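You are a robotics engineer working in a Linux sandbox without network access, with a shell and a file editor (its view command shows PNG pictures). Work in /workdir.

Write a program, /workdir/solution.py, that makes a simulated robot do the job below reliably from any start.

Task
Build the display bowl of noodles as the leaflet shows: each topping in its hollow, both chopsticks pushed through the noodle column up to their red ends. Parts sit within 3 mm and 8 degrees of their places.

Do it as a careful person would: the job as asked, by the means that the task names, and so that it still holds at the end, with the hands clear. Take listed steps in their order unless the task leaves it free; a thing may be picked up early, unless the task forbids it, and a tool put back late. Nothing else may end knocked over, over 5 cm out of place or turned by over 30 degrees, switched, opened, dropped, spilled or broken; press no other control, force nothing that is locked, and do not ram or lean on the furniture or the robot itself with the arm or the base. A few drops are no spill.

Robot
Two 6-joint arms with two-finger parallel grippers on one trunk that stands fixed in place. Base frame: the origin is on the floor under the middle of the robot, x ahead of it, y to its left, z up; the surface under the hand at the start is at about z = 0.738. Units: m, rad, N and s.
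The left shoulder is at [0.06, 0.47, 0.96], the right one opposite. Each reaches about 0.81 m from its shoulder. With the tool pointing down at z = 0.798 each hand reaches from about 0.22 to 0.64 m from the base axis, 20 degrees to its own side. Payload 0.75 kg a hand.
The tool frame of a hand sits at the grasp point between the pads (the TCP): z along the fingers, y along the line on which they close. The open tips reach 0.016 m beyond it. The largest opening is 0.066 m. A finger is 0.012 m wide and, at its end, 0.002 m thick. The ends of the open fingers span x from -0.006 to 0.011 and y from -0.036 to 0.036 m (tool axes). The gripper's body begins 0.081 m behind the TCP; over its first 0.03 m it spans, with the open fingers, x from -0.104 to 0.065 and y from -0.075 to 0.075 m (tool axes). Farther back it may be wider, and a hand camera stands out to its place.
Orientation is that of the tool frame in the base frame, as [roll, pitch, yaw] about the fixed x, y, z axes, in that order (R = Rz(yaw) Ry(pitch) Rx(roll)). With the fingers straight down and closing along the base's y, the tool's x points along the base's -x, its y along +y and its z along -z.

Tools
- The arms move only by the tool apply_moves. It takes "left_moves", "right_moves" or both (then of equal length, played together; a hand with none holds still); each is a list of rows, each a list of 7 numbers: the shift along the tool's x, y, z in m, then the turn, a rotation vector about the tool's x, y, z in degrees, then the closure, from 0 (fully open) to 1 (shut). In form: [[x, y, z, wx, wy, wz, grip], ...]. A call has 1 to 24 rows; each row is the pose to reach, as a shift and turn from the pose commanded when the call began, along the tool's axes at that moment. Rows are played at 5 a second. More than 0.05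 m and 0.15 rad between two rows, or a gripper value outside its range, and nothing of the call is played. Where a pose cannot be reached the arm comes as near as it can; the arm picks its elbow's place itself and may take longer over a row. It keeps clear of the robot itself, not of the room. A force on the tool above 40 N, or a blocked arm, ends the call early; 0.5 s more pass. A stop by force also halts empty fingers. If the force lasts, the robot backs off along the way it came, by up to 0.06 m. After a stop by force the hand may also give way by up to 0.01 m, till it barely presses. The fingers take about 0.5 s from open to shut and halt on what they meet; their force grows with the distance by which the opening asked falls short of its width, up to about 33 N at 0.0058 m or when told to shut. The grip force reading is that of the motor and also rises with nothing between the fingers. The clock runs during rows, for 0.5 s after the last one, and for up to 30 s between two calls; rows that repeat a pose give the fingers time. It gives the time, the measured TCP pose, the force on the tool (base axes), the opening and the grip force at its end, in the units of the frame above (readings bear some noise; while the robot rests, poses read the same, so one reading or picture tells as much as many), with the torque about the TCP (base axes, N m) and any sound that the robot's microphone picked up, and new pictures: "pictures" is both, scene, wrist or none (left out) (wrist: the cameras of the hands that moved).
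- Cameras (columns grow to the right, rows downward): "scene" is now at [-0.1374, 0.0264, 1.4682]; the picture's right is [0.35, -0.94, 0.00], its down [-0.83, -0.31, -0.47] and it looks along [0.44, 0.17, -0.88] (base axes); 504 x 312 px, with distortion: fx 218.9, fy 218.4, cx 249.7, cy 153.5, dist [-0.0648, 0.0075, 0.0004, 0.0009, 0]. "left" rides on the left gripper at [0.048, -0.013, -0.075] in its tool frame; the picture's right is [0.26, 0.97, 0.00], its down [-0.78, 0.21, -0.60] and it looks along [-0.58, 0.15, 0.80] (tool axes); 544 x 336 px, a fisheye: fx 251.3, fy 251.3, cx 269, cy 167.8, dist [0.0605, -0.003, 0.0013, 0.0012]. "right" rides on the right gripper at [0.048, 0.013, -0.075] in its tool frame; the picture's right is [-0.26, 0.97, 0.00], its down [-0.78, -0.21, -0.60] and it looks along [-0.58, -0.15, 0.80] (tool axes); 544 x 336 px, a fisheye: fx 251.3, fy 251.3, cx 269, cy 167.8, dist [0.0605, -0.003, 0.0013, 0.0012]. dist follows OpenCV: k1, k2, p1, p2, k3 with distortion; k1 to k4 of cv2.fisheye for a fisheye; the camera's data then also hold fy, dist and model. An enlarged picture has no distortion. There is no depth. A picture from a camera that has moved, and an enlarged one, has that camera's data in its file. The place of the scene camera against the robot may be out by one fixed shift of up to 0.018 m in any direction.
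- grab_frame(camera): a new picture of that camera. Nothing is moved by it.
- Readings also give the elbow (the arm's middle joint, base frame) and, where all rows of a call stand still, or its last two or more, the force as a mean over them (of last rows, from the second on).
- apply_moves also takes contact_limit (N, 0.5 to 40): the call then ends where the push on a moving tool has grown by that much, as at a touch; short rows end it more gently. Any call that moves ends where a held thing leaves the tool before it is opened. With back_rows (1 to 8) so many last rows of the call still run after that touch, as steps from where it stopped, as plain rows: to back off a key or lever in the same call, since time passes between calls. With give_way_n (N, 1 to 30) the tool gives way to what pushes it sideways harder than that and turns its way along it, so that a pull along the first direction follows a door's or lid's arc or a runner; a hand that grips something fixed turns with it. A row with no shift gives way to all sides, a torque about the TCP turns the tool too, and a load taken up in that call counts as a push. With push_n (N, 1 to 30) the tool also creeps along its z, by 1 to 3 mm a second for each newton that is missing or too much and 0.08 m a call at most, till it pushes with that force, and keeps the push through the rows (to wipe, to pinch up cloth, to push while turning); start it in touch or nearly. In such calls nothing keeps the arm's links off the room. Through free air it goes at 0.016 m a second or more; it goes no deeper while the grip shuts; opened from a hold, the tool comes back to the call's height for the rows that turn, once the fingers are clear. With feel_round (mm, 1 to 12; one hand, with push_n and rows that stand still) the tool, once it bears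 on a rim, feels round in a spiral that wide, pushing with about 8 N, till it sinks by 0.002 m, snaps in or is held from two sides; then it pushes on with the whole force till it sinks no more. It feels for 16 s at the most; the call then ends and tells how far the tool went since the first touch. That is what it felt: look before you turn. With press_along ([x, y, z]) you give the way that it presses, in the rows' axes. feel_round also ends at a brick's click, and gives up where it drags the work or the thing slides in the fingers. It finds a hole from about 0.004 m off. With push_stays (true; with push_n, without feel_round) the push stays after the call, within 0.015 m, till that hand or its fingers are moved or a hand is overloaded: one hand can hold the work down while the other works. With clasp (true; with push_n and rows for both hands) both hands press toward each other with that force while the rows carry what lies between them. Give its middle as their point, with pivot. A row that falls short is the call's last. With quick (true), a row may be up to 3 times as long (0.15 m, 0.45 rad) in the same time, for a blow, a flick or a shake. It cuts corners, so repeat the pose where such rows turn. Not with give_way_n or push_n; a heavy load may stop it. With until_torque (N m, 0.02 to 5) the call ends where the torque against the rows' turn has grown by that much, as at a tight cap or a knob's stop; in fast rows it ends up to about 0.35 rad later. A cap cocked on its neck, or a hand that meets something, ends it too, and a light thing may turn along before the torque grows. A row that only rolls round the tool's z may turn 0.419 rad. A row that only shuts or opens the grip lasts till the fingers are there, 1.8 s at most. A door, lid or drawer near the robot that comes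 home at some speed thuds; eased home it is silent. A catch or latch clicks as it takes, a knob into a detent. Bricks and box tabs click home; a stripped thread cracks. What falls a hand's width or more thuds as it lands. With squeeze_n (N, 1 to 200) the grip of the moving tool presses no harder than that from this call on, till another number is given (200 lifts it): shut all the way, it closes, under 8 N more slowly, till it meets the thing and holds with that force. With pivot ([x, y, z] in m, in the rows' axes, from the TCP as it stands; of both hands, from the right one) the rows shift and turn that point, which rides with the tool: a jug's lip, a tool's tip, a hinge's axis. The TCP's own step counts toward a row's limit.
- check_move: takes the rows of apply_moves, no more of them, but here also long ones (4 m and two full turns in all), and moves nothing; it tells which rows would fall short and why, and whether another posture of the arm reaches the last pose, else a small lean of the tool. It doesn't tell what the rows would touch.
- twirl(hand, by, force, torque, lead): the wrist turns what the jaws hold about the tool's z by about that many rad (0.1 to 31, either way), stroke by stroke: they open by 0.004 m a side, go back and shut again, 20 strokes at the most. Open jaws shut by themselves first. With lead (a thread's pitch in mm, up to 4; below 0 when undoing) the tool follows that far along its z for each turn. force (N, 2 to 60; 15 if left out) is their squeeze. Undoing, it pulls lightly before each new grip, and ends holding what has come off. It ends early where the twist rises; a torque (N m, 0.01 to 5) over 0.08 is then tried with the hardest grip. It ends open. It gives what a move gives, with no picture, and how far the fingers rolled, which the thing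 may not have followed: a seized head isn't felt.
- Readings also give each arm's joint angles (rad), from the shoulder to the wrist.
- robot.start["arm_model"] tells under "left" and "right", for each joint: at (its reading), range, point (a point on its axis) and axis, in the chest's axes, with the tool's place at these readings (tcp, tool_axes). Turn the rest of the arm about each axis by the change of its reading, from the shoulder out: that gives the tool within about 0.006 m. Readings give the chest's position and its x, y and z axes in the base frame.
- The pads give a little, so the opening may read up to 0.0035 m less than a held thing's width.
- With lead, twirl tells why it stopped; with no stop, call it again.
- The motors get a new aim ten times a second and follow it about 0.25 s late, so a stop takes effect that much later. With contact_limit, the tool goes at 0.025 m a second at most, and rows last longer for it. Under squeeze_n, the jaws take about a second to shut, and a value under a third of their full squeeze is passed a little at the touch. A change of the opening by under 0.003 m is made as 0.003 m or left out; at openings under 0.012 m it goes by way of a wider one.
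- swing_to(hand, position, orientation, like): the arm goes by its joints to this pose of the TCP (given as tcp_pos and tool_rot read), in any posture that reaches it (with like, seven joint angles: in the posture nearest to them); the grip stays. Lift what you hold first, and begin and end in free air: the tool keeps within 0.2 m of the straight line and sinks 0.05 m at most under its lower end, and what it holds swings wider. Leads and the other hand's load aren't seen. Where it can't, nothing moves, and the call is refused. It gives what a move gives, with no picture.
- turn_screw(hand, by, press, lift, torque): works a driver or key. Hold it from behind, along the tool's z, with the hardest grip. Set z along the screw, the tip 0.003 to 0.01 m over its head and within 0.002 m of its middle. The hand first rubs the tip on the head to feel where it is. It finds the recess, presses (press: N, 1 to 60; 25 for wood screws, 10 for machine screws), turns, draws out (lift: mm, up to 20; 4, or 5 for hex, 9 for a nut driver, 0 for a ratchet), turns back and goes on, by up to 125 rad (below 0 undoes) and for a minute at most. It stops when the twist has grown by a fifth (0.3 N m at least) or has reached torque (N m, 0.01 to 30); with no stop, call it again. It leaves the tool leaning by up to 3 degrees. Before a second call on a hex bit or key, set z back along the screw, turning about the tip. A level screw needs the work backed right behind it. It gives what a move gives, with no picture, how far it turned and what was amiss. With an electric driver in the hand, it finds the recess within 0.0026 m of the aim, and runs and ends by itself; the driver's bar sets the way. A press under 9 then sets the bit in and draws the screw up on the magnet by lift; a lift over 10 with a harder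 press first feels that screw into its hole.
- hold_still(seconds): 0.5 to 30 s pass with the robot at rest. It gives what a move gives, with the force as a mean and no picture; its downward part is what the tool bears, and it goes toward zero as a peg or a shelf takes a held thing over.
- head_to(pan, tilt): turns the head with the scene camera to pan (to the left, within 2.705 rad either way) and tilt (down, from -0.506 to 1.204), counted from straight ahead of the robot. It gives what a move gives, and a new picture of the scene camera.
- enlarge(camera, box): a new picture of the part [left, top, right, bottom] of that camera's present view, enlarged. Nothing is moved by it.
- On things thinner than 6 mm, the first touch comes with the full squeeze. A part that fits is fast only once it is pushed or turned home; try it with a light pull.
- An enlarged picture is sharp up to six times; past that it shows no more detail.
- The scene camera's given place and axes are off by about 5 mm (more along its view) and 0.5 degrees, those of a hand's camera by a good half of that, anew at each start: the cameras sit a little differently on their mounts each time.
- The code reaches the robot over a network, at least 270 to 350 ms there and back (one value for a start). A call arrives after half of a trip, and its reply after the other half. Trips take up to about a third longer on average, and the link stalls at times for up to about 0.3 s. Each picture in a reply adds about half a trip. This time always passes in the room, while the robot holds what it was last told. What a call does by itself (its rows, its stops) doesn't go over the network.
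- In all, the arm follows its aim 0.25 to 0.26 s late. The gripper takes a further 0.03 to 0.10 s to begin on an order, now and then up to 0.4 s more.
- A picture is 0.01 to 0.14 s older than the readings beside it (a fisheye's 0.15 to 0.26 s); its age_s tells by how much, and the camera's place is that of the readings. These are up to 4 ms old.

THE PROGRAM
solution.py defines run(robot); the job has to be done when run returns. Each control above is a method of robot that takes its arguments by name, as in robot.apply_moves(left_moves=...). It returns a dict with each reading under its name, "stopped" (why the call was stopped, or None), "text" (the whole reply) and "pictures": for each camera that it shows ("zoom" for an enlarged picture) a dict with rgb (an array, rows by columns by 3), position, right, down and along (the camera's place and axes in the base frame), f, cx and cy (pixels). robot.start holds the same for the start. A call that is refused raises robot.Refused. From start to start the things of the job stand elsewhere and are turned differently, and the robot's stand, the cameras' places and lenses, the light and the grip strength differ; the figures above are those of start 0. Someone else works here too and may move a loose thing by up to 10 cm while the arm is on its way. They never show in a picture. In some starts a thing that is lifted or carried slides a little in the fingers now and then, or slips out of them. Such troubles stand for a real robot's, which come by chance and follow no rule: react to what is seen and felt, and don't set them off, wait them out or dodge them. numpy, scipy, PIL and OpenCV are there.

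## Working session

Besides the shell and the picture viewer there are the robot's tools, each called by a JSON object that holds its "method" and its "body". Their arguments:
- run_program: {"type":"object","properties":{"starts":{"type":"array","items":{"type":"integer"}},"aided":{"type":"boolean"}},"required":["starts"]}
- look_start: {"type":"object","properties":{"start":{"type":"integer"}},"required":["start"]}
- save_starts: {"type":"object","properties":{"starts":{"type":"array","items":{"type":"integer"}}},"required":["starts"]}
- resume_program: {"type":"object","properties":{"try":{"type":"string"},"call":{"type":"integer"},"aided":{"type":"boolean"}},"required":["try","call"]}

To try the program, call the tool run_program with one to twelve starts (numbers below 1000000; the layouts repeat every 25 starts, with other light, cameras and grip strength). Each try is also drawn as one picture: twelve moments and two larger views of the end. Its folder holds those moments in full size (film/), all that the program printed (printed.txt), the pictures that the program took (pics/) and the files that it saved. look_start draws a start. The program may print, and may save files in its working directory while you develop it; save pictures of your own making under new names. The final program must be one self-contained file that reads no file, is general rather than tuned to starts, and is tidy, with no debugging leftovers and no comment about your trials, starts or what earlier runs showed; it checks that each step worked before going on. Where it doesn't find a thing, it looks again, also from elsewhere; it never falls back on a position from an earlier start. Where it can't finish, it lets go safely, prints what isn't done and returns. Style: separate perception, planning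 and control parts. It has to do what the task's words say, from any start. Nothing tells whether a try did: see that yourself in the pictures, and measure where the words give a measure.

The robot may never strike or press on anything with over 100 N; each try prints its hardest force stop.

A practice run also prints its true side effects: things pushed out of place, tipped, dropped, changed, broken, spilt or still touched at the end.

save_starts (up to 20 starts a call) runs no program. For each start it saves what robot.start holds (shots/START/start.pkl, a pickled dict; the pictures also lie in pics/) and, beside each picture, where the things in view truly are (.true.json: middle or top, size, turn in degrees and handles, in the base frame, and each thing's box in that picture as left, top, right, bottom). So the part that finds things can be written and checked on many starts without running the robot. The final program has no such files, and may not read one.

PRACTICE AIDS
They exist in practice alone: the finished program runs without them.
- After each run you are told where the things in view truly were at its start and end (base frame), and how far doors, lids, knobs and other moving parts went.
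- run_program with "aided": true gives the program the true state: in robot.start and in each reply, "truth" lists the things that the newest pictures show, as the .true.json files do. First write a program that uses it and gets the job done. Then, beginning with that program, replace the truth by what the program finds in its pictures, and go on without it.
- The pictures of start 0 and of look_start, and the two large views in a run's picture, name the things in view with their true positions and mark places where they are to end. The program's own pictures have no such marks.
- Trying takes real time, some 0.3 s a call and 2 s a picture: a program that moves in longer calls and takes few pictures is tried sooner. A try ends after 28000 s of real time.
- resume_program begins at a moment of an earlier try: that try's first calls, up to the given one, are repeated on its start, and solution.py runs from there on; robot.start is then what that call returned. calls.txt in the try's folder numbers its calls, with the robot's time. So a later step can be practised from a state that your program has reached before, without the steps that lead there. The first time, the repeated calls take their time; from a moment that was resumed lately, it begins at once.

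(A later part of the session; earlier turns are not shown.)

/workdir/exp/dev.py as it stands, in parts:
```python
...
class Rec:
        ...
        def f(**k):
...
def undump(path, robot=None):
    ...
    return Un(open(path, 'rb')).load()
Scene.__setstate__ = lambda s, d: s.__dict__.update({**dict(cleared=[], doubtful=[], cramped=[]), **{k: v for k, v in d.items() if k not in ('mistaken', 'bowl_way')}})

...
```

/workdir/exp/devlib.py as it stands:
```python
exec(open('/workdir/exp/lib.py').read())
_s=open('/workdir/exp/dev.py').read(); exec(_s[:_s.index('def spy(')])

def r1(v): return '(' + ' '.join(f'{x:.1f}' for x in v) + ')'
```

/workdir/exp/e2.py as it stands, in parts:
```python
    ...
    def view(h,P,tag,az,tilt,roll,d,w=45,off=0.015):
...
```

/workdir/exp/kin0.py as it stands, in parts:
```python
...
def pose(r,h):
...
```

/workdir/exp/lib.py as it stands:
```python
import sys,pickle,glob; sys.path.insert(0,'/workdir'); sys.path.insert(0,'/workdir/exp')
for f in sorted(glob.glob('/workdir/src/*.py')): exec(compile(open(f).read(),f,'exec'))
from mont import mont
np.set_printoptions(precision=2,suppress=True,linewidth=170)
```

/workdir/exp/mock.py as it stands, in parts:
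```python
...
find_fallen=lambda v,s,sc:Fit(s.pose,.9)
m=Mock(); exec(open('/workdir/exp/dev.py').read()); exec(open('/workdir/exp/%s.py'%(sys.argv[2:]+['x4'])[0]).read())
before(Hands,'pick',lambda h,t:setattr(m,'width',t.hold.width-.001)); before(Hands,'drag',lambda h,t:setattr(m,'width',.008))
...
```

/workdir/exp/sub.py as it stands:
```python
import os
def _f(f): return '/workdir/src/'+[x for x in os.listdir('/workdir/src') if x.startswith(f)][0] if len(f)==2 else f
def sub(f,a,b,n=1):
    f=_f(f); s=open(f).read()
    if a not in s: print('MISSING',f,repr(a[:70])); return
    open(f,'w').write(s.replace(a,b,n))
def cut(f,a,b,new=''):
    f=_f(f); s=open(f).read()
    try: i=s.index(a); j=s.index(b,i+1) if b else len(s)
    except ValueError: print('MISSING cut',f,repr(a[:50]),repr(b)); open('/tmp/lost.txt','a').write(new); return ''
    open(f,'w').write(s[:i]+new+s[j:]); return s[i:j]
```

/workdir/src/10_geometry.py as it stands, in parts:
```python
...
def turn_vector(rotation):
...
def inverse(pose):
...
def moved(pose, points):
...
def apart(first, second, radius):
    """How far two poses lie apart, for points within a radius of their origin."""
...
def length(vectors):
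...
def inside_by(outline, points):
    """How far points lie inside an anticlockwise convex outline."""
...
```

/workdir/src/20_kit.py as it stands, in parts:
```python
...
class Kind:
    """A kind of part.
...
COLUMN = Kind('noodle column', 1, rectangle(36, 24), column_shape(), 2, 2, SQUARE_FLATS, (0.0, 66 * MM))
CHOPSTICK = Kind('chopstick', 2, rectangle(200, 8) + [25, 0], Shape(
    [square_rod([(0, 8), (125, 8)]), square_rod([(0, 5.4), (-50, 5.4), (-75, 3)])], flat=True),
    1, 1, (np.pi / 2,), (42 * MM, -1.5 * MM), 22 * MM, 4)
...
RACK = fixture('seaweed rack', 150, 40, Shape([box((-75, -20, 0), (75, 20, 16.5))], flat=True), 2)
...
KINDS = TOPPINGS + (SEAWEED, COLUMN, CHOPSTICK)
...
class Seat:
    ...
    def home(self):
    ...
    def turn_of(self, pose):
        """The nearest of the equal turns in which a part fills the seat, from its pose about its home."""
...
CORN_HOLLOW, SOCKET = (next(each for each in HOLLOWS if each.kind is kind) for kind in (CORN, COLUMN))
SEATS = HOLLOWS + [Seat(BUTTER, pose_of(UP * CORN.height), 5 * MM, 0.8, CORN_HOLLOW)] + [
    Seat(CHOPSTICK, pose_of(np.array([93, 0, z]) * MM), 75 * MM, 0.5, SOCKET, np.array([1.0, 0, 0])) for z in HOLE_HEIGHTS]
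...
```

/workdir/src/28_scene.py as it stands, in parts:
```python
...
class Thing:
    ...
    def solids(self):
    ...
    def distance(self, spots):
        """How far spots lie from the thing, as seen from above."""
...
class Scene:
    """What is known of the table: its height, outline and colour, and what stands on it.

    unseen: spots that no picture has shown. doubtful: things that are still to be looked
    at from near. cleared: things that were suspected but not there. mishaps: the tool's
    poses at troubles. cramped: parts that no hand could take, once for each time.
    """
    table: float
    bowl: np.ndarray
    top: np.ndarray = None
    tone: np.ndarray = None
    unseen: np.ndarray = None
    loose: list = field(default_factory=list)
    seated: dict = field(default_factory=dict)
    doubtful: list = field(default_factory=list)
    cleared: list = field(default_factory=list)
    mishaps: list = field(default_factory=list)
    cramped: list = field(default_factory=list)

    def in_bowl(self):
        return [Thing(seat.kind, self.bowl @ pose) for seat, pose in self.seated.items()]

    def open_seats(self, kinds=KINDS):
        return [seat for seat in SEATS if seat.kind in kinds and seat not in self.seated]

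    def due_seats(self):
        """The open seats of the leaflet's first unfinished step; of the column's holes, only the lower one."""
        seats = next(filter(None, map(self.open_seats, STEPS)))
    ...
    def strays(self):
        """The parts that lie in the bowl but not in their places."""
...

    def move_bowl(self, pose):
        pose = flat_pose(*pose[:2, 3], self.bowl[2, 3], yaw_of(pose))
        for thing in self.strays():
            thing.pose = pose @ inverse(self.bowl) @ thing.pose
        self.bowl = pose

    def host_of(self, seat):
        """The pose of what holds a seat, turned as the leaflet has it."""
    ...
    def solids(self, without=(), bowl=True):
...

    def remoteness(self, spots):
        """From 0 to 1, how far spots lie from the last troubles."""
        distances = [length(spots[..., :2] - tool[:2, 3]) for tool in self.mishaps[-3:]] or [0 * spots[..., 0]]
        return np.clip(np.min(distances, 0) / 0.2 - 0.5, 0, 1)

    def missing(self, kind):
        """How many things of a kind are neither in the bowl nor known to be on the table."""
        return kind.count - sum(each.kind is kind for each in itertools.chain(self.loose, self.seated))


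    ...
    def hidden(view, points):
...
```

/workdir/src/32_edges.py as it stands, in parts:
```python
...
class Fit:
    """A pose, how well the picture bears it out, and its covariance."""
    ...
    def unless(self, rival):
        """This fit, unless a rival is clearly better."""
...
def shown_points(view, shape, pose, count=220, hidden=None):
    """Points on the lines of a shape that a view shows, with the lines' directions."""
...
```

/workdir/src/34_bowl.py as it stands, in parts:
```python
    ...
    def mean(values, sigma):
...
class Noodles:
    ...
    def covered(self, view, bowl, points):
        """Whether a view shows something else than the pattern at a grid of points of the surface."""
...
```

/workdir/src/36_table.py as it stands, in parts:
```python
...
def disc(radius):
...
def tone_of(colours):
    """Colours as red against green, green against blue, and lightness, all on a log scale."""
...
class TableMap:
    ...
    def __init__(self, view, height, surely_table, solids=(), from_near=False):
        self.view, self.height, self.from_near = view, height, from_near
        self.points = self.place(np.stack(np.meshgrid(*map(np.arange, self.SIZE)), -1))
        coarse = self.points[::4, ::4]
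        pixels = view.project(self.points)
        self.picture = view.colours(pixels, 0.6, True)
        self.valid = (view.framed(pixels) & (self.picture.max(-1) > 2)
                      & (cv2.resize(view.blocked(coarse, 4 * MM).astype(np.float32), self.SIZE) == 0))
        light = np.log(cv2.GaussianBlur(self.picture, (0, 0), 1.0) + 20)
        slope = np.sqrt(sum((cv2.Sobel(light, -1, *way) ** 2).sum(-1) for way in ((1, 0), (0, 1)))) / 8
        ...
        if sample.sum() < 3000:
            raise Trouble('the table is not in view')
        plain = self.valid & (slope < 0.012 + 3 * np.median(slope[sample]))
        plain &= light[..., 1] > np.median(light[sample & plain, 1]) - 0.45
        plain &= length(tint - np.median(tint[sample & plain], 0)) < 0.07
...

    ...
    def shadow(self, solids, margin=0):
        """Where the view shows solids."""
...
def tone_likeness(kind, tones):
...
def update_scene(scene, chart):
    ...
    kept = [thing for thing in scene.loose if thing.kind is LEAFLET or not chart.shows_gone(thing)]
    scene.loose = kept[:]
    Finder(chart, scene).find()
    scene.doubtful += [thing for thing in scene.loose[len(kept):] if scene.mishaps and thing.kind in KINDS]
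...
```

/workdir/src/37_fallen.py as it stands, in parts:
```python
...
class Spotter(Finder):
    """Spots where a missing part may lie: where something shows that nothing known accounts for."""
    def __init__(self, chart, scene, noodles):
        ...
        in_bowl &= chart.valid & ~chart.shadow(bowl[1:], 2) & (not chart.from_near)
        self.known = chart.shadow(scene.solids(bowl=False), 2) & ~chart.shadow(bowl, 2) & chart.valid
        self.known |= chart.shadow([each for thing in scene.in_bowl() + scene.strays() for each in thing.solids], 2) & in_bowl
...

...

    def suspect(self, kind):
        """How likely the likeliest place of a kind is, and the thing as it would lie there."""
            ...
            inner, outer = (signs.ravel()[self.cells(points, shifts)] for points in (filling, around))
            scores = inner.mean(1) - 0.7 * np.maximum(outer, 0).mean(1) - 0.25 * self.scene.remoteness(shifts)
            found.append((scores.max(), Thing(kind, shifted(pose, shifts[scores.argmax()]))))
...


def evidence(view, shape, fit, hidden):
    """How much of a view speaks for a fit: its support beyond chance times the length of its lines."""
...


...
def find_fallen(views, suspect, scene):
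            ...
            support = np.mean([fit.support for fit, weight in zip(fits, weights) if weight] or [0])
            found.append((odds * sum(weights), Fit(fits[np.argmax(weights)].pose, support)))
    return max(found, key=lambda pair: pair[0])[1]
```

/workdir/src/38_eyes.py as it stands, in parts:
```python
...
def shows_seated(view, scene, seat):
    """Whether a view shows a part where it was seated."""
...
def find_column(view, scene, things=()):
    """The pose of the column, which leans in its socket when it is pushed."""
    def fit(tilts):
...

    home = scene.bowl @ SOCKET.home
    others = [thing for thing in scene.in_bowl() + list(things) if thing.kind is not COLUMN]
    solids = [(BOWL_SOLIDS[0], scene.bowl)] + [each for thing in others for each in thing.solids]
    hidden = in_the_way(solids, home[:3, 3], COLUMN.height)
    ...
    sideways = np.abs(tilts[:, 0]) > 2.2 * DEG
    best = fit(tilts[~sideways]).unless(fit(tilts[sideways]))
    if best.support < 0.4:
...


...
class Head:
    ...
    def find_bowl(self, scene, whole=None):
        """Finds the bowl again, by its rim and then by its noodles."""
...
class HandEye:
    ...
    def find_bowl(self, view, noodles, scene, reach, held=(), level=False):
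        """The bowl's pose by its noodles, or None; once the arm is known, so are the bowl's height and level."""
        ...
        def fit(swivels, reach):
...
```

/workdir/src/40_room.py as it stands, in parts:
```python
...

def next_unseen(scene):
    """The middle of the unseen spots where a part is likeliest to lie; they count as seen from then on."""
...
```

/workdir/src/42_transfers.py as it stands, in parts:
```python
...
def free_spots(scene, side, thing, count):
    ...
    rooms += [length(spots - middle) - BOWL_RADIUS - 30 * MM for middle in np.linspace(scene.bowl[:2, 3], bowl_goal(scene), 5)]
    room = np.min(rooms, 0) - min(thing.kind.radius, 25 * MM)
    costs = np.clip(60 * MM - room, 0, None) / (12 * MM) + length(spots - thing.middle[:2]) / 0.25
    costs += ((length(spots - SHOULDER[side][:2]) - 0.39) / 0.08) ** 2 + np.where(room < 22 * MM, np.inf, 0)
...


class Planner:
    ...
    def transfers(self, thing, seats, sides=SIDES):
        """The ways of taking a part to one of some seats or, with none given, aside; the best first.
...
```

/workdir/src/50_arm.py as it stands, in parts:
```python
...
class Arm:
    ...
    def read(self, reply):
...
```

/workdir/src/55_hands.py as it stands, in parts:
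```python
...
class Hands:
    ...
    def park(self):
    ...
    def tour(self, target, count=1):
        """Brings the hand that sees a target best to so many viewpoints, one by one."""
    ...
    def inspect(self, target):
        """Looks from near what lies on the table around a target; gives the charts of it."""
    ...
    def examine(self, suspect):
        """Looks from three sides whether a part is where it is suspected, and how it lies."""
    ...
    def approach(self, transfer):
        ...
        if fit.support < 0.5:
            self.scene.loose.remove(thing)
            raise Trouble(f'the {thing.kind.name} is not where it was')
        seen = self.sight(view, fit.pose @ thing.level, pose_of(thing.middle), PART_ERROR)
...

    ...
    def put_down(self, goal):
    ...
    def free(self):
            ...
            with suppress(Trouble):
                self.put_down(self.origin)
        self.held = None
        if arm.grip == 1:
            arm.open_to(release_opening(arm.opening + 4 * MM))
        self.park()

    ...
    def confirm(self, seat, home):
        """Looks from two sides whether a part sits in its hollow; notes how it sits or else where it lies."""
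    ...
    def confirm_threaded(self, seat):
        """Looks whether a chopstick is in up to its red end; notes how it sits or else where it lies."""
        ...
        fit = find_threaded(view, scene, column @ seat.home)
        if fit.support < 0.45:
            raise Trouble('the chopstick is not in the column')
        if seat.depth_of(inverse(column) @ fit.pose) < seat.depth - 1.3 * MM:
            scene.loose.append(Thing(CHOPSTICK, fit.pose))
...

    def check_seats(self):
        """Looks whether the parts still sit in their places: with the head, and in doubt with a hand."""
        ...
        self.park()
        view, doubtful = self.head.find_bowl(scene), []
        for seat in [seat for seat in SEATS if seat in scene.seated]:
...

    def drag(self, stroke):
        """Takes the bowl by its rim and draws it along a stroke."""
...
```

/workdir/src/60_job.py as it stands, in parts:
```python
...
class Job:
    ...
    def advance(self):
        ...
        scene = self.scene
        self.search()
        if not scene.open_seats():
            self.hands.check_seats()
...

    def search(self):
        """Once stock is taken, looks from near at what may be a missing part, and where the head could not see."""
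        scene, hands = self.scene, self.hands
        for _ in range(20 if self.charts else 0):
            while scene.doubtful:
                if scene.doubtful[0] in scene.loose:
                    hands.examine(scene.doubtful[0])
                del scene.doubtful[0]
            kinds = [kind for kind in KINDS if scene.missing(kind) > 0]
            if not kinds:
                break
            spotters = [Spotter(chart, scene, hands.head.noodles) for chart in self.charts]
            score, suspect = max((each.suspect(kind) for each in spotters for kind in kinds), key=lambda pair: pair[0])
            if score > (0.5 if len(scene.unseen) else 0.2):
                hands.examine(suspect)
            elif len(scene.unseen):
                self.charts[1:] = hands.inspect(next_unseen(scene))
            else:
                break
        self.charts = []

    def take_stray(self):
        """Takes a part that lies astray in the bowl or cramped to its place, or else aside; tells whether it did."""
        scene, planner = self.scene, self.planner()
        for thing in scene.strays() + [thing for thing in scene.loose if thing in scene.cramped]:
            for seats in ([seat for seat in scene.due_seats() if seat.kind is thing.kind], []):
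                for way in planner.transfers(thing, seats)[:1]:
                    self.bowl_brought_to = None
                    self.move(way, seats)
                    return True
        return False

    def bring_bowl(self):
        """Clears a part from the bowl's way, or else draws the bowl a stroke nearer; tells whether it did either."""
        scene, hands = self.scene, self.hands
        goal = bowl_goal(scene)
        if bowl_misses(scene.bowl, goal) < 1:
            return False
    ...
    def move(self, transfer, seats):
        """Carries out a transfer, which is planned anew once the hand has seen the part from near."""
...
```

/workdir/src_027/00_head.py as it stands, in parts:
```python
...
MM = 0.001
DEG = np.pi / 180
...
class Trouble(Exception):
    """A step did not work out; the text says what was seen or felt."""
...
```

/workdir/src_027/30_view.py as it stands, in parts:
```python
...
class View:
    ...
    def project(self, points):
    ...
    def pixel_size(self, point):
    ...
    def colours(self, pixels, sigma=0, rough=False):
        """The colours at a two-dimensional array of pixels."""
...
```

View /tmp/m.png

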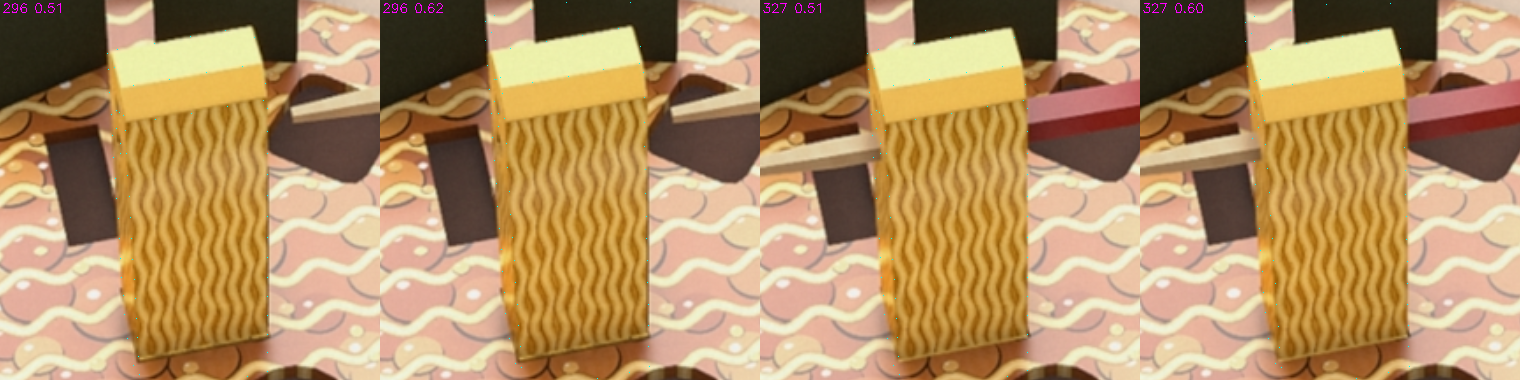

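```bash
cd /workdir && grep -A3 -E "\]   column \([^)]*\) \([^ ]* [^ ]* [^ ]* -[345]" runs/02[79]_*/trace.txt | grep "HOLE\|threaded" | sed 's/runs.//;s/.trace.txt//;s/  */ /g' | cut -c1-60 | tr '\n' ';'; cat > exp/t_c7.py <<'E'
exec(open('exp/devlib.py').read()); import glob,multiprocessing as mp
fs=sorted(glob.glob('runs/02[79]_*/d*_column.pkl'))
def one(f):
    v,sc,part=undump(f); got=[]
    Fit.unless=lambda a,b:(got.append((a,b)),a)[1]
    try: find_column(v,sc,[Thing(CHOPSTICK,part)] if part is not None else [])
    except Trouble: pass
    a,b=got[0]; h=sc.bowl@SOCKET.home
    return f[5:8]+f[14:22],a.support,b.support,*(turn_vector(inverse(h)@x.pose)[0]/DEG for x in (a,b))
if __name__=='__main__':
    with mp.Pool(2) as p: R=p.map(one,fs,4)
    A=np.array([r[1:] for r in R]); print(len(A),np.percentile(A[:,0],[0,2,10,50]),np.percentile(A[:,2],[0,2,10,50,98]))
    for r in R:
        if r[2]>r[1]+.02 or r[1]<.5: print(r[0],np.round(r[1:],2),end='; ')
E
OMP_NUM_THREADS=1 python3 exp/t_c7.py
```

```text
027_start4-[550] HOLE depth 60.5 off (-8.5 -2.1) angles (4.2;027_start6-[494] HOLE depth 36.9 off (-8.8 -2.7) angles (3.6;027_start6-[530] HOLE depth 19.7 off (-10.5 -1.3) angles (4.;027_start8-[476] HOLE depth 36.1 off (-8.9 -1.0) angles (4.8;027_start9-[555] HOLE depth 57.2 off (-1.9 1.9) angles (3.2 ;027_start9-[558] HOLE depth 58.7 off (-2.1 1.9) angles (4.7 ;027_start9-[561] HOLE depth 61.2 off (-2.5 2.1) angles (3.9 ;027_start9-[564] HOLE depth 64.0 off (-1.5 1.1) angles (4.6 ;027_start9-[567] HOLE depth 67.6 off (-2.1 1.7) angles (5.2 ;027_start9-[570] HOLE depth 71.8 off (-2.1 1.5) angles (5.1 ;027_start9-[573] HOLE depth 74.3 off (-1.8 1.1) angles (4.2 ;029_start36-[296] HOLE depth -8.2 off (-7.2 -4.3) angles (5.;029_start36-[301] HOLE depth 6.0 off (-9.8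 -1.1) angles (4.6;029_start36-[327] threaded 0.49 (2.3 -0.9 -0.9 -0.1 1.6 -0.8;262 [0.44 0.47 0.63 0.66] [-1.75 -1.17 -0.73 -0.22  0.48]
0271/d0488_ [ 0.63  0.68 -0.24 -5.09]; 0271/d0493_ [ 0.66  0.69 -0.2  -5.1 ]; 0271/d0496_ [ 0.67  0.7  -0.57 -5.49]; 0271/d0499_ [ 0.64  0.67 -0.66 -5.47]; 0271/d0502_ [ 0.62  0.65 -0.77 -5.6 ]; 0271/d0508_ [ 0.63  0.66 -0.67 -5.49]; 0271/d0520_ [ 0.64  0.66 -0.1  -5.05]; 0271/d0541_ [ 0.65  0.68 -0.19 -5.27]; 0271/d0547_ [ 0.65  0.67 -0.46 -5.3 ]; 0271/d0550_ [ 0.64  0.67 -0.36 -5.19]; 0271/d0565_ [ 0.64  0.66 -0.05 -4.97]; 02712/d0569 [ 0.65  0.69 -0.25 -5.33]; 02719/d0640 [ 0.67  0.69 -0.05 -4.89]; 02719/d0653 [ 0.66  0.69 -0.2  -5.26]; 02719/d0659 [ 0.66  0.69 -0.08 -4.6 ]; 02719/d0662 [ 0.66  0.68  0.18 -4.82]; 02719/d0680 [ 0.68  0.71  0.   -4.83]; 02719/d0694 [ 0.67  0.7  -0.12 -4.96]; 02719/d0700 [ 0.66  0.71  0.21 -4.59]; 02719/d0741 [ 0.68  0.71 -0.11 -4.73]; 02719/d0759 [ 0.67  0.69 -0.51 -5.08]; 02719/d0760 [ 0.66  0.7  -0.6  -5.43]; 0273/d0521_ [ 0.64  0.68 -0.47 -4.86]; 0273/d0539_ [ 0.64  0.68 -1.26 -1.24]; 0273/d0556_ [ 0.67  0.7  -0.12 -4.74]; 0273/d0562_ [ 0.66  0.69 -0.13 -4.75]; 0274/d0529_ [ 0.67  0.7  -0.05 -4.69]; 0274/d0535_ [ 0.66  0.68 -0.03 -4.96]; 0274/d0538_ [ 0.65  0.7  -0.04 -4.95]; 0274/d0541_ [ 0.67  0.7   0.34 -4.48]; 0274/d0544_ [ 0.63  0.68  0.27 -4.72]; 0274/d0547_ [ 0.64  0.66  0.02 -4.76]; 0274/d0550_ [ 0.63  0.68  0.41 -4.6 ]; 0274/d0562_ [ 0.64  0.67 -0.08 -4.73]; 0274/d0578_ [ 0.67  0.7   0.2  -4.72]; 0274/d0581_ [ 0.66  0.69  0.19 -4.74]; 0274/d0584_ [ 0.67  0.69 -0.09 -4.94]; 0274/d0587_ [ 0.64  0.68  0.21 -4.57]; 0274/d0590_ [ 0.65  0.68 -0.23 -4.84]; 0274/d0593_ [ 0.64  0.69  0.2  -4.78]; 0274/d0599_ [ 0.63  0.65  0.3  -4.61]; 0276/d0488_ [ 0.63  0.67 -0.2  -5.13]; 0276/d0494_ [ 0.55  0.67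  0.48 -4.21]; 0276/d0530_ [ 0.62  0.68 -0.15 -4.78]; 0278/d0476_ [ 0.63  0.69 -0.5  -5.34]; 0278/d0519_ [ 0.62  0.66 -0.78 -5.39]; 0279/d0555_ [ 0.44  0.67  1.47 -3.58]; 0279/d0558_ [ 0.45  0.68  0.29 -4.31]; 0279/d0561_ [ 0.45  0.68  1.25 -3.18]; 0279/d0564_ [ 0.47  0.69  0.62 -4.46]; 0279/d0567_ [ 0.46  0.67  0.23 -4.58]; 0279/d0570_ [ 0.46  0.67  0.33 -4.21]; 0279/d0573_ [ 0.47  0.7   0.92 -3.72]; 02926/d0354 [ 0.7   0.73 -0.16 -5.03]; 02926/d0360 [ 0.65  0.68 -0.02 -4.83]; 02926/d0363 [ 0.65  0.68 -0.23 -5.08]; 02926/d0366 [ 0.65  0.68 -0.26 -4.82]; 02936/d0296 [ 0.61  0.67 -0.18 -4.92]; 02936/d0301 [ 0.57  0.66  0.04 -4.71]; 02936/d0327 [ 0.56  0.63 -0.12 -4.71]; 
```

```bash
cd /workdir && cat > /tmp/q.py <<'E'
exec(open('exp/devlib.py').read())
ims=[]
for f in ('029_start36/d0296','027_start4/d0538'):
    v,sc,part=undump(f'runs/{f}_column.pkl'); home=sc.bowl@SOCKET.home; got=[]
    Fit.unless=lambda a,b:(got.append((a,b)),a)[1]; find_column(v,sc,[Thing(CHOPSTICK,part)])
    c=v.project(moved(home,[0,0,.122])); k=380/(.055/v.pixel_size(home[:3,3])); M=np.array([[k,0,190-k*c[0]],[0,k,190-k*c[1]]])
    for x in got[0]:
        im=cv2.warpAffine(v.rgb[...,::-1].astype(np.uint8),M,(380,380),flags=cv2.INTER_CUBIC)
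        for p in v.project(moved(x.pose,shown_points(v,COLUMN.shape,x.pose,150)[0])): cv2.circle(im,tuple(int(a) for a in M@np.r_[p,1]),2,(255,0,0),-1)
        ims.append(im)
cv2.imwrite('/tmp/m.png',np.hstack(ims))
E
python3 /tmp/q.py
```

```text
(no output)
```

View /tmp/m.png

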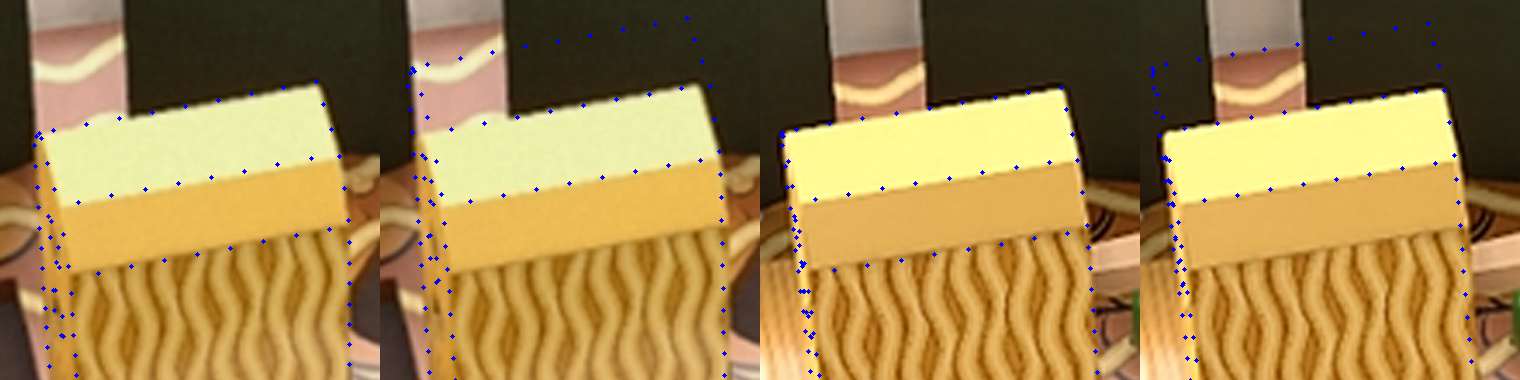

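```bash
cd /workdir && python3 - <<'E'
exec(open('exp/sub.py').read())
sub('38',"""
    home = scene.bowl @ SOCKET.home
    others""","""
    def merit(fit):
        cap = view.colours(view.project(moved(fit.pose, COLUMN_CAP))[None])[0, :, :2].mean(1)
        return fit.support + 0.3 * np.log(np.percentile(cap, 20) + 30)

    home = scene.bowl @ SOCKET.home
    others""")
sub('38',"best = fit(tilts[~sideways]).unless(fit(tilts[sideways]))","best = max(fit(tilts[~sideways]), fit(tilts[sideways]), key=merit)")
sub('38','''"""The pose of the column, which leans in its socket when it is pushed."""''','''"""The pose of the column, which leans in its socket when it is pushed; its light cap tells its top lines apart."""''')
sub('38',"    def merit(fit):\n        cap = view.colours(view.project(moved(fit.pose, COLUMN_CAP))[None])[0, :, :2].mean(1)\n        return fit.support","    def merit(found):\n        cap = view.colours(view.project(moved(found.pose, COLUMN_CAP))[None], rough=True)[0, :, :2].mean(1)\n        return found.support")
sub('20',"CHOPSTICK = Kind(","COLUMN_CAP = np.array(list(itertools.product(range(-15, 16, 3), range(-8, 9, 2), [127]))) * MM\nCHOPSTICK = Kind(")
sub('exp/t_c7.py',"""    try: find_column(v,sc,[Thing(CHOPSTICK,part)] if part is not None else [])
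    except Trouble: pass
    a,b=got[0];""","""    a=b=find_column(v,sc,[Thing(CHOPSTICK,part)] if part is not None else []);""")
sub('exp/t_c7.py',"r[2]>r[1]+.02 or r[1]<.5","abs(r[3])>1.5 or r[1]<.55")
E
OMP_NUM_THREADS=1 python3 exp/t_c7.py; sed -n '/^class Finder/,/^def update_scene/p' src/36_table.py; sed -n '/^def leaflet_shape/,/^$/p' src/20_kit.py
```

```text
class Finder:
    """Finds things on the table: by their colour and outline first, and then by their edges."""

    def __init__(self, chart, scene):
        self.chart, self.scene = chart, scene
        board = [thing for thing in scene.loose if thing.kind is LEAFLET]
        self.shown = chart.valid & ~chart.shadow(scene.solids(scene.loose), 1)
        self.behind = chart.shadow([each for thing in board for each in thing.solids], 3)
        self.behind |= inside_by(scene.top, chart.points) < -40 * MM * chart.from_near
        self.colours = np.maximum(chart.picture / chart.ground, 0)
        tone = tone_of(150 * self.colours) - tone_of(np.full(3, 150))
        shade = (length(tone[..., :2]) < 0.06) & (tone[..., 2] > -0.7) & (tone[..., 2] < 0.03)
        self.filled = cv2.morphologyEx((~chart.bare & ~shade).astype(np.uint8), cv2.MORPH_CLOSE, disc(2)) > 0
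        self.filled &= self.shown
        for thing in scene.loose:
            if thing not in board:
                self.account_for(thing)

    def account_for(self, thing):
        """Masks a known thing, but not the places in a holder where a missing part may be."""
        shadow = self.chart.shadow(thing.solids, 1)
        held, slots = HOLDERS.get(thing.kind, (None, []))
        if held and self.scene.missing(held) > 0:
            shadow &= ~self.chart.shadow([each for slot in slots for each in Thing(held, thing.pose @ slot).solids], 3)
        self.shown &= ~shadow
        self.filled &= self.shown

    def cells(self, points, shifts):
        cells = self.chart.cells(points + shifts[:, None])
        return np.clip(cells, 0, np.array(self.chart.SIZE) - 1) @ [1, self.chart.SIZE[0]]

    def look_at(self, kind, pose, shifts):
        """The mean tone of a kind at many shifts, and the shares of it that are filled and shown."""
        cells = self.cells(moved(pose, kind.shape.filling), shifts)
        shown = self.shown.ravel()[cells]
        count = np.maximum(shown.sum(1), 1)
        mean = np.einsum('sn,snk->sk', shown.astype(np.float32), self.colours.reshape(-1, 3)[cells]) / count[:, None]
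        tone = tone_of(150 * mean) - tone_of(np.full(3, 150)) + self.scene.tone
        return tone, self.filled.ravel()[cells].sum(1) / count, shown.mean(1)

    def likeness(self, kind, pose, shifts):
        """How well a kind's colour and outline suit the picture at many shifts."""
        tone, filled, shown = self.look_at(kind, pose, shifts)
        around = moved(pose, kind.shape.middle + at_height(ring(kind.shape.radius + 7 * MM), 0))
        crowded = self.filled.ravel()[self.cells(around, shifts)].mean(1) * (kind in TOPPINGS)
        return tone_likeness(kind, tone) * filled ** 3 * np.clip(2.5 * shown - 0.9, 0, 1) * (1 - 0.9 * crowded)

    def candidates(self, kind, count):
        """The best fits, with their scores, near the spots that look most like a kind."""
        stride = int(np.clip(np.ptp(kind.outline, axis=0).min() / 6, 3, 8))
        chosen = (self.filled & ~self.behind)[::stride, ::stride]
        spots = self.chart.points[::stride, ::stride][chosen]
        if not len(spots):
            return []
        eye = self.chart.view.eye
        poses = standing_poses(kind, self.scene.table, 9 * MM + kind.radius / 20)
        middles = [moved(pose, kind.shape.filling.mean(0) * [1, 1, 0.6]) for pose in poses]
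        shifts = [eye + (spots - eye) * (eye[2] - at[2]) / (eye[2] - self.scene.table) - at for at in middles]
        scores = np.array([self.likeness(kind, *each) for each in zip(poses, shifts)])
        found = []
        while len(found) < count and scores.max() > 0.1:
            best, spot = np.unravel_index(scores.argmax(), scores.shape)
            near = length(spots - spots[spot]) < np.clip(1.2 * kind.radius, 20 * MM, 40 * MM)
            likely = np.flatnonzero(scores[:, near].max(1) > 0.45 * scores[best, spot])
            starts = [shifted(poses[k], np.average(shifts[k][near], 0, scores[k, near] ** 8)) for k in likely]
            found.append(self.refined(kind, starts))
            covered = self.chart.shadow(found[-1][1].solids, 6)[::stride, ::stride][chosen]
            scores[:, near | covered] = 0
        return found

    def hinted(self, kind):
        """Fits where a holder has to stand for what it holds, or the other way round."""
        poses = []
        for (holder, (held, slots)), thing in itertools.product(HOLDERS.items(), self.scene.loose):
            if (kind, thing.kind) in ((holder, held), (held, holder)):
                poses += [thing.pose @ (slot if kind is held else inverse(slot)) for slot in slots]
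        return [self.refined(kind, [pose]) for pose in poses]

    def refined(self, kind, starts):
        view, shape = self.chart.view, kind.shape
        hidden = self.scene.screen(Thing(kind, starts[0]), 30 * MM)
        if kind not in TOPPINGS:
            turns = [flat_pose(0, 0, 0, k * (3.3 * MM / kind.radius + 0.017)) for k in (-1, 0, 1)]
            starts = [start @ pose_of(shape.middle) @ each @ pose_of(-shape.middle) for start in starts for each in turns]
        shifts = shift_grid(6 * MM + 0.25 * min(shape.radius, 50 * MM), 1.5 * MM, FLAT_AXES)
        fit = search_edges([view], shape, starts, shifts, 1.2 * MM, ON_TABLE, hidden, 2 if kind in TOPPINGS else 3)
        own = [(solid, fit.pose) for solid in shape.solids]
        around = self.chart.shadow(own, 7) & ~self.chart.shadow(own, 3) & self.shown
        clear = 1 - self.filled[around].sum() / (around.sum() + 1) * (kind in TOPPINGS)
        score = fit.support * self.likeness(kind, fit.pose, np.zeros((1, 3)))[0] ** 0.2 * (0.6 + 0.4 * clear)
        thing = Thing(kind, fit.pose)
        return score * all(length(each.middle - thing.middle) > 10 * MM for each in self.scene.cleared if each.kind is kind), thing

    def find(self):
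        """Adds the missing things to the scene: the tall and the large first, and the surest first."""
        holders, standing = (RACK, REST), (COLUMN, SEAWEED, CHOPSTICK)
        for kinds, least in ((standing, 0.5), (holders, 0.45), (TOPPINGS, 0.55), (KINDS, 0.45), (KINDS + holders, 0.36)):
            found = [each for kind in kinds if self.scene.missing(kind) > 0
                     for each in self.candidates(kind, self.scene.missing(kind) + 4)]
            found += [(1.3 * score, thing) for kind in kinds if self.scene.missing(kind) > 0
                      for score, thing in self.hinted(kind)]
            for score, thing in sorted(found, key=lambda pair: -pair[0]):
                shadow = self.chart.shadow(thing.solids)
                if score > least and self.scene.missing(thing.kind) > 0 and self.filled[shadow].mean() > 0.3:
                    self.scene.loose.append(thing)
                    self.account_for(thing)


def update_scene(scene, chart):
def leaflet_shape():
    """A board that leans back, with a bowl printed in each of its panels."""
    lean = about(1, 32 * DEG)
    bowls = [(103, 47, 50, 38), (-100, 43, 35, 35), (52, 126, 36, 28), (-50, 128, 38, 30), (-145, 129, 39, 31)]
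    bowls += [(y, 219, 40, 31) for y in (156, 54, -49, -153)]
    chains = [ring(1, 24) * [wide, high] + [y, z] for y, z, wide, high in bowls] + [rectangle(425, 303) + [0, 151]]
    marks = [(np.roll(loop(chain, 0)[0], 1, 1) @ lean.T, -lean[:, 0]) for chain in chains]
    board = box_corners((1, -212, 0), (5, 212, 303)) @ lean.T
    return Shape([Hull(np.vstack([board, board * [1, 1, 0]]) * MM)], marks)
multiprocessing.pool.RemoteTraceback: 
"""
Traceback (most recent call last):
  File "/workdir/exp/t_c7.py", line 7, in one
    return f[5:8]+f[14:22],a.support,b.support,*(turn_vector(inverse(h)@x.pose)[0]/DEG for x in (a,b))
                           ^^^^^^^^^
AttributeError: 'numpy.ndarray' object has no attribute 'support'
"""

The above exception was the direct cause of the following exception:

Traceback (most recent call last):
  File "/workdir/exp/t_c7.py", line 9, in <module>
    with mp.Pool(2) as p: R=p.map(one,fs,4)
                            ~~~~~^^^^^^^^^^
AttributeError: 'numpy.ndarray' object has no attribute 'support'
```

```bash
cd /workdir && python3 - <<'E'
exec(open('exp/sub.py').read())
sub('exp/t_c7.py',"a=b=find_column(v,sc,[Thing(CHOPSTICK,part)] if part is not None else []);","p=find_column(v,sc,[Thing(CHOPSTICK,part)] if part is not None else []); a=b=Fit(p,1);")
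# last seen
sub('28',"    cramped: list = field(default_factory=list)\n","    cramped: list = field(default_factory=list)\n    lost: dict = field(default_factory=dict)\n")
cut('28','    unseen: spots that','    """\n    table','''    unseen: spots that no picture has shown. doubtful: things that are still to be looked
    at from near. cleared: things that were suspected but not there. mishaps: the tool's
    poses at troubles. cramped: parts that no hand could take, once for each time.
    lost: for each kind, where a part of it last went missing.
''')
cut('28','    def remoteness','    def missing','''    def remoteness(self, kind, spots):
        """From 0 to 1, how far spots lie from where a part of a kind went missing."""
        return np.clip(length(spots[..., :2] - self.lost.get(kind, np.full(3, 9.0))[:2]) / 0.25 - 0.4, 0, 1)

''')
sub('36',"    scene.loose = kept[:]\n","    scene.lost.update({thing.kind: thing.middle for thing in scene.loose if thing not in kept})\n    scene.loose = kept[:]\n")
sub('36',"""        plain = self.valid & (slope < 0.012 + 3 * np.median(slope[sample]))
""","""        self.sharp = slope > 0.012 + 3 * np.median(slope[sample])
        plain = self.valid & ~self.sharp
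""")
sub('55',"""            self.scene.loose.remove(thing)
            raise Trouble(f'the {thing.kind.name} is not where it was')""","""            self.scene.doubtful.append(thing)
            raise Trouble(f'the {thing.kind.name} is not where it was')""")
sub('55',"""                self.put_down(self.origin)
        self.held = None
""","""                self.put_down(self.origin)
        if self.held:
            self.scene.lost[self.held.kind], self.held = self.part[:3, 3], None
""")
sub('55',"""        if fit.support < 0.45:
            raise Trouble('the chopstick is not in the column')""","""        if fit.support < 0.45:
            scene.lost[CHOPSTICK] = fit.pose[:3, 3]
            raise Trouble('the chopstick is not in the column')""")
cut('55',"        view, doubtful = self.head.find_bowl(scene), []","    def drag",'''        view = self.head.find_bowl(scene)
        for seat in [seat for seat in SEATS if seat in scene.seated]:
            if seat.kind is CHOPSTICK:
                self.park()
                self.confirm_threaded(seat)
            elif not shows_seated(view, scene, seat):
                home = scene.host_of(seat) @ seat.home
                for _ in self.tour(moved(home, seat.kind.shape.middle)):
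                    self.confirm(seat, home @ seat.turn_of(inverse(home) @ scene.bowl @ scene.seated[seat]))

''')
cut('40','def next_unseen',None,'''def likeliest_unseen(scene, kinds):
    """How likely a part of some kinds is to lie at the likeliest patch of unseen spots, and which spots these are."""
    if not len(scene.unseen):
        return 0.0, None
    nearness = 1 - 0.7 * np.min([scene.remoteness(kind, scene.unseen) * (kind in scene.lost) for kind in kinds], 0)
    weights = np.where(inside_by(scene.top, scene.unseen) > 0, 1, 0.3) * nearness ** 3
    patch = max((length(scene.unseen - spot) < 70 * MM for spot in scene.unseen), key=lambda near: weights[near].sum())
    return 0.55 * nearness[patch].max(), patch
''')
cut('60','    def search','    def take_stray','''    def search(self):
        """Once stock is taken, looks from near at what may be a missing part, and where the head could not see."""
        scene, hands = self.scene, self.hands
        for _ in range(40 if self.charts else 0):
            self.settle_doubts()
            kinds = [kind for kind in KINDS if scene.missing(kind) > 0]
            if not kinds:
                break
            score, suspect = likeliest_suspect(self.charts, scene, hands.head.noodles, kinds)
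            chance, patch = likeliest_unseen(scene, kinds)
            if max(score, chance) < 0.1:
                break
            if score > chance:
                hands.examine(suspect)
            else:
                target, scene.unseen = scene.unseen[patch].mean(0), scene.unseen[~patch]
                self.charts[1:] = hands.inspect(target)
        self.charts = []

    def settle_doubts(self):
        scene = self.scene
        while scene.doubtful:
            thing = scene.doubtful[0]
            if thing in scene.loose:
                scene.lost.setdefault(thing.kind, thing.middle)
                self.hands.examine(thing)
            del scene.doubtful[0]

''')
sub('60',"""        self.search()
        if not scene.open_seats():""","""        if self.charts and SOCKET in scene.seated:
            self.hands.check_seats()
        self.search()
        if not scene.open_seats():""")
cut('60','    def take_stray','    def bring_bowl','''    def take_stray(self):
        """Takes a part to its place, or else aside, that lies astray in the bowl, is cramped or cramps one.

        Tells whether it did.
        """
        scene, planner = self.scene, self.planner()
        cramped = [thing for thing in scene.loose if thing in scene.cramped]
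        for thing in scene.strays() + cramped + [each for thing in cramped for each in scene.neighbours(thing)]:
            for seats in ([seat for seat in scene.due_seats() if seat.kind is thing.kind], []):
                for way in planner.transfers(thing, seats)[:1]:
                    self.bowl_brought_to = None
                    self.move(way, seats)
                    return True
        return False

''')
sub('28','''    def move_bowl''','''    def neighbours(self, thing):
        """The loose parts near a thing, the nearest first."""
        gaps = {each: each.distance(thing.middle) for each in self.loose if each is not thing and each.kind in KINDS}
        return [each for each in sorted(gaps, key=gaps.get) if gaps[each] < 60 * MM]

    def move_bowl''')
sub('42',"""    room = np.min(rooms, 0) - min(thing.kind.radius, 25 * MM)
    costs = np.clip(60 * MM - room, 0, None) / (12 * MM) + length""","""    room = np.min(rooms, 0) - min(thing.kind.radius, 25 * MM)
    costs = np.clip(max(60 * MM, thing.kind.radius) - room, 0, None) / (12 * MM) + length""")
# spotter
cut('37',"        self.known = chart.shadow(scene.solids(bowl=False)","    def suspect",'''        margin = 6 if chart.from_near else 2
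        self.known = chart.shadow(scene.solids(bowl=False), margin) & ~chart.shadow(bowl, 2) & chart.valid
        self.known |= chart.shadow([each for thing in scene.in_bowl() + scene.strays() for each in thing.solids], 2) & in_bowl
        self.open = (self.shown & ~chart.shadow(bowl, margin) | in_bowl) & ~self.known
        self.strange = (self.filled | in_bowl & noodles.covered(chart.view, scene.bowl, surface)) & self.open
        if chart.from_near:
            self.behind = cv2.dilate(self.behind.astype(np.uint8), np.ones((71, 71))) > 0
        edges = chart.sharp & ~self.behind & (cv2.erode(self.open.astype(np.uint8), disc(3)) > 0)
        self.from_edges = cv2.distanceTransform((~edges).astype(np.uint8), cv2.DIST_L2, 3) * MM
        self.tones = tone_of(150 * cv2.GaussianBlur(self.colours, (0, 0), 2.0)) - tone_of(np.full(3, 150)) + scene.tone

    def signs_of(self, kind):
        """For each cell, how much it speaks for a kind lying there, from -1 to 1."""
        alike = tone_likeness(kind, self.tones)
        strange = self.strange & (self.from_edges < np.median(np.ptp(kind.shape.corners, axis=0)) / 2)
        on_known = self.known * 0.7 * alike * (alike > tone_likeness(RACK, self.tones) + 0.2)
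        twins = self.chart.shadow([each for thing in self.scene.loose + self.scene.in_bowl() + self.scene.cleared
                                   if thing.kind is kind for each in thing.solids], 3)
        return (strange * (0.7 + 0.3 * alike) + on_known) * ~(twins | self.behind) - (self.open & ~strange)

''')
sub('37',"0.25 * self.scene.remoteness(shifts)","0.5 * self.scene.remoteness(kind, shifts + middle)")
sub('37','''def evidence(''','''def likeliest_suspect(charts, scene, noodles, kinds):
    """How likely the likeliest sign of some missing kinds in some charts is, and the part as it would lie there."""
    spotters = (Spotter(chart, scene, noodles) for chart in charts)
    return max((spotter.suspect(kind) for spotter in spotters for kind in kinds), key=lambda pair: pair[0])


def evidence(''')
sub('37',"""            found.append((odds * sum(weights), Fit(fits[np.argmax(weights)].pose, support)))
""","""            pose = fits[np.argmax(weights)].pose
            buried = min(hidden(view, moved(pose, kind.shape.filling)).mean() for view in views) > 0.6
            found.append((odds * sum(weights) * (not buried), Fit(pose, support * (not buried))))
""")
sub('exp/dev.py',"doubtful=[], cramped=[]","doubtful=[], cramped=[], lost={}")
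E
grep -n "def is_threaded" -A6 src/*.py; OMP_NUM_THREADS=1 python3 exp/t_c7.py; sed -n '/^def one/,$p' exp/t_d2.py
```

```text
src/46_entries.py:19:def is_threaded(seat, column, stick):
src/46_entries.py-20-    """Whether a chopstick lies in a hole of the column."""
src/46_entries.py-21-    pose = inverse(column @ seat.mouth) @ stick
src/46_entries.py-22-    return pose[0, 3] < 0 and pose[0, 0] > 0.98 and length(pose[1:3, 3]) < 6 * MM
src/46_entries.py-23-
src/46_entries.py-24-
src/46_entries.py-25-def probing_poses(seat, column, attempt):
262 [1. 1. 1. 1.] [-4.58 -3.49 -0.77 -0.24  0.3 ]
0279/d0543_ [ 1.    1.   -2.03 -2.03]; 0279/d0555_ [ 1.    1.   -3.58 -3.58]; 0279/d0558_ [ 1.    1.   -4.31 -4.31]; 0279/d0561_ [ 1.    1.   -3.18 -3.18]; 0279/d0564_ [ 1.    1.   -4.46 -4.46]; 0279/d0567_ [ 1.    1.   -4.58 -4.58]; 0279/d0570_ [ 1.    1.   -4.21 -4.21]; 0279/d0573_ [ 1.    1.   -3.72 -3.72]; def one(s):
    mine=[]; out=[]
    for i,f in enumerate(fs):
        if f'start{s}/' not in f: continue
        kind,new,off,last,bv,mos,views,scene,noodles,models,sk=undump(f); scene.cleared=[]; t0=time.time()
        scene.loose=[t for k,t in enumerate(scene.loose) if k not in sk]+mine
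        chart=TableMap(mos,scene.table,rectangle(0.3,0.7)+[0.47,scene.bowl[1,3]])
        sp=Spotter(chart,scene,noodles,False); sc,th=sp.suspect(kind)
        if th is None: out.append((i,kind.name,0,None,None,None)); continue
        scene.cleared=[th]; sc2,_=sp.suspect(kind)
        err=length(th.middle-np.array(new[0]['centre'])-off)*1e3 if new else -1
        if err<30: mine.append(th)
        out.append((i,f'{kind.name[:4]} {sc:.2f}/{sc2:.2f} e{err:.0f}',time.time()-t0,th.pose,draw(mos,[(kind.shape,th.pose)],th.middle,kind.shape.radius+.025,150,f'{i} {kind.name[:5]} {sc:.2f}'),err))
    return out
if __name__=='__main__':
    with mp.Pool(2) as p: res=sorted(sum(p.map(one,[10,11,13,14,15,17,18,5,7,9]),[]),key=lambda r:r[0])
    print(' | '.join(f'{r[0]} {r[1]}' for r in res), max(r[2] for r in res))
    pickle.dump({r[0]:r[3] for r in res},open('exp/suspects.pkl','wb'))
    ims=[r[4] for r in res if r[4] is not None and (r[5]<0 or r[5]>12)]
    while len(ims)%10: ims.append(ims[0]*0)
    cv2.imwrite('/tmp/m.png',np.vstack([np.hstack(ims[k:k+10]) for k in range(0,len(ims),10)]))
```

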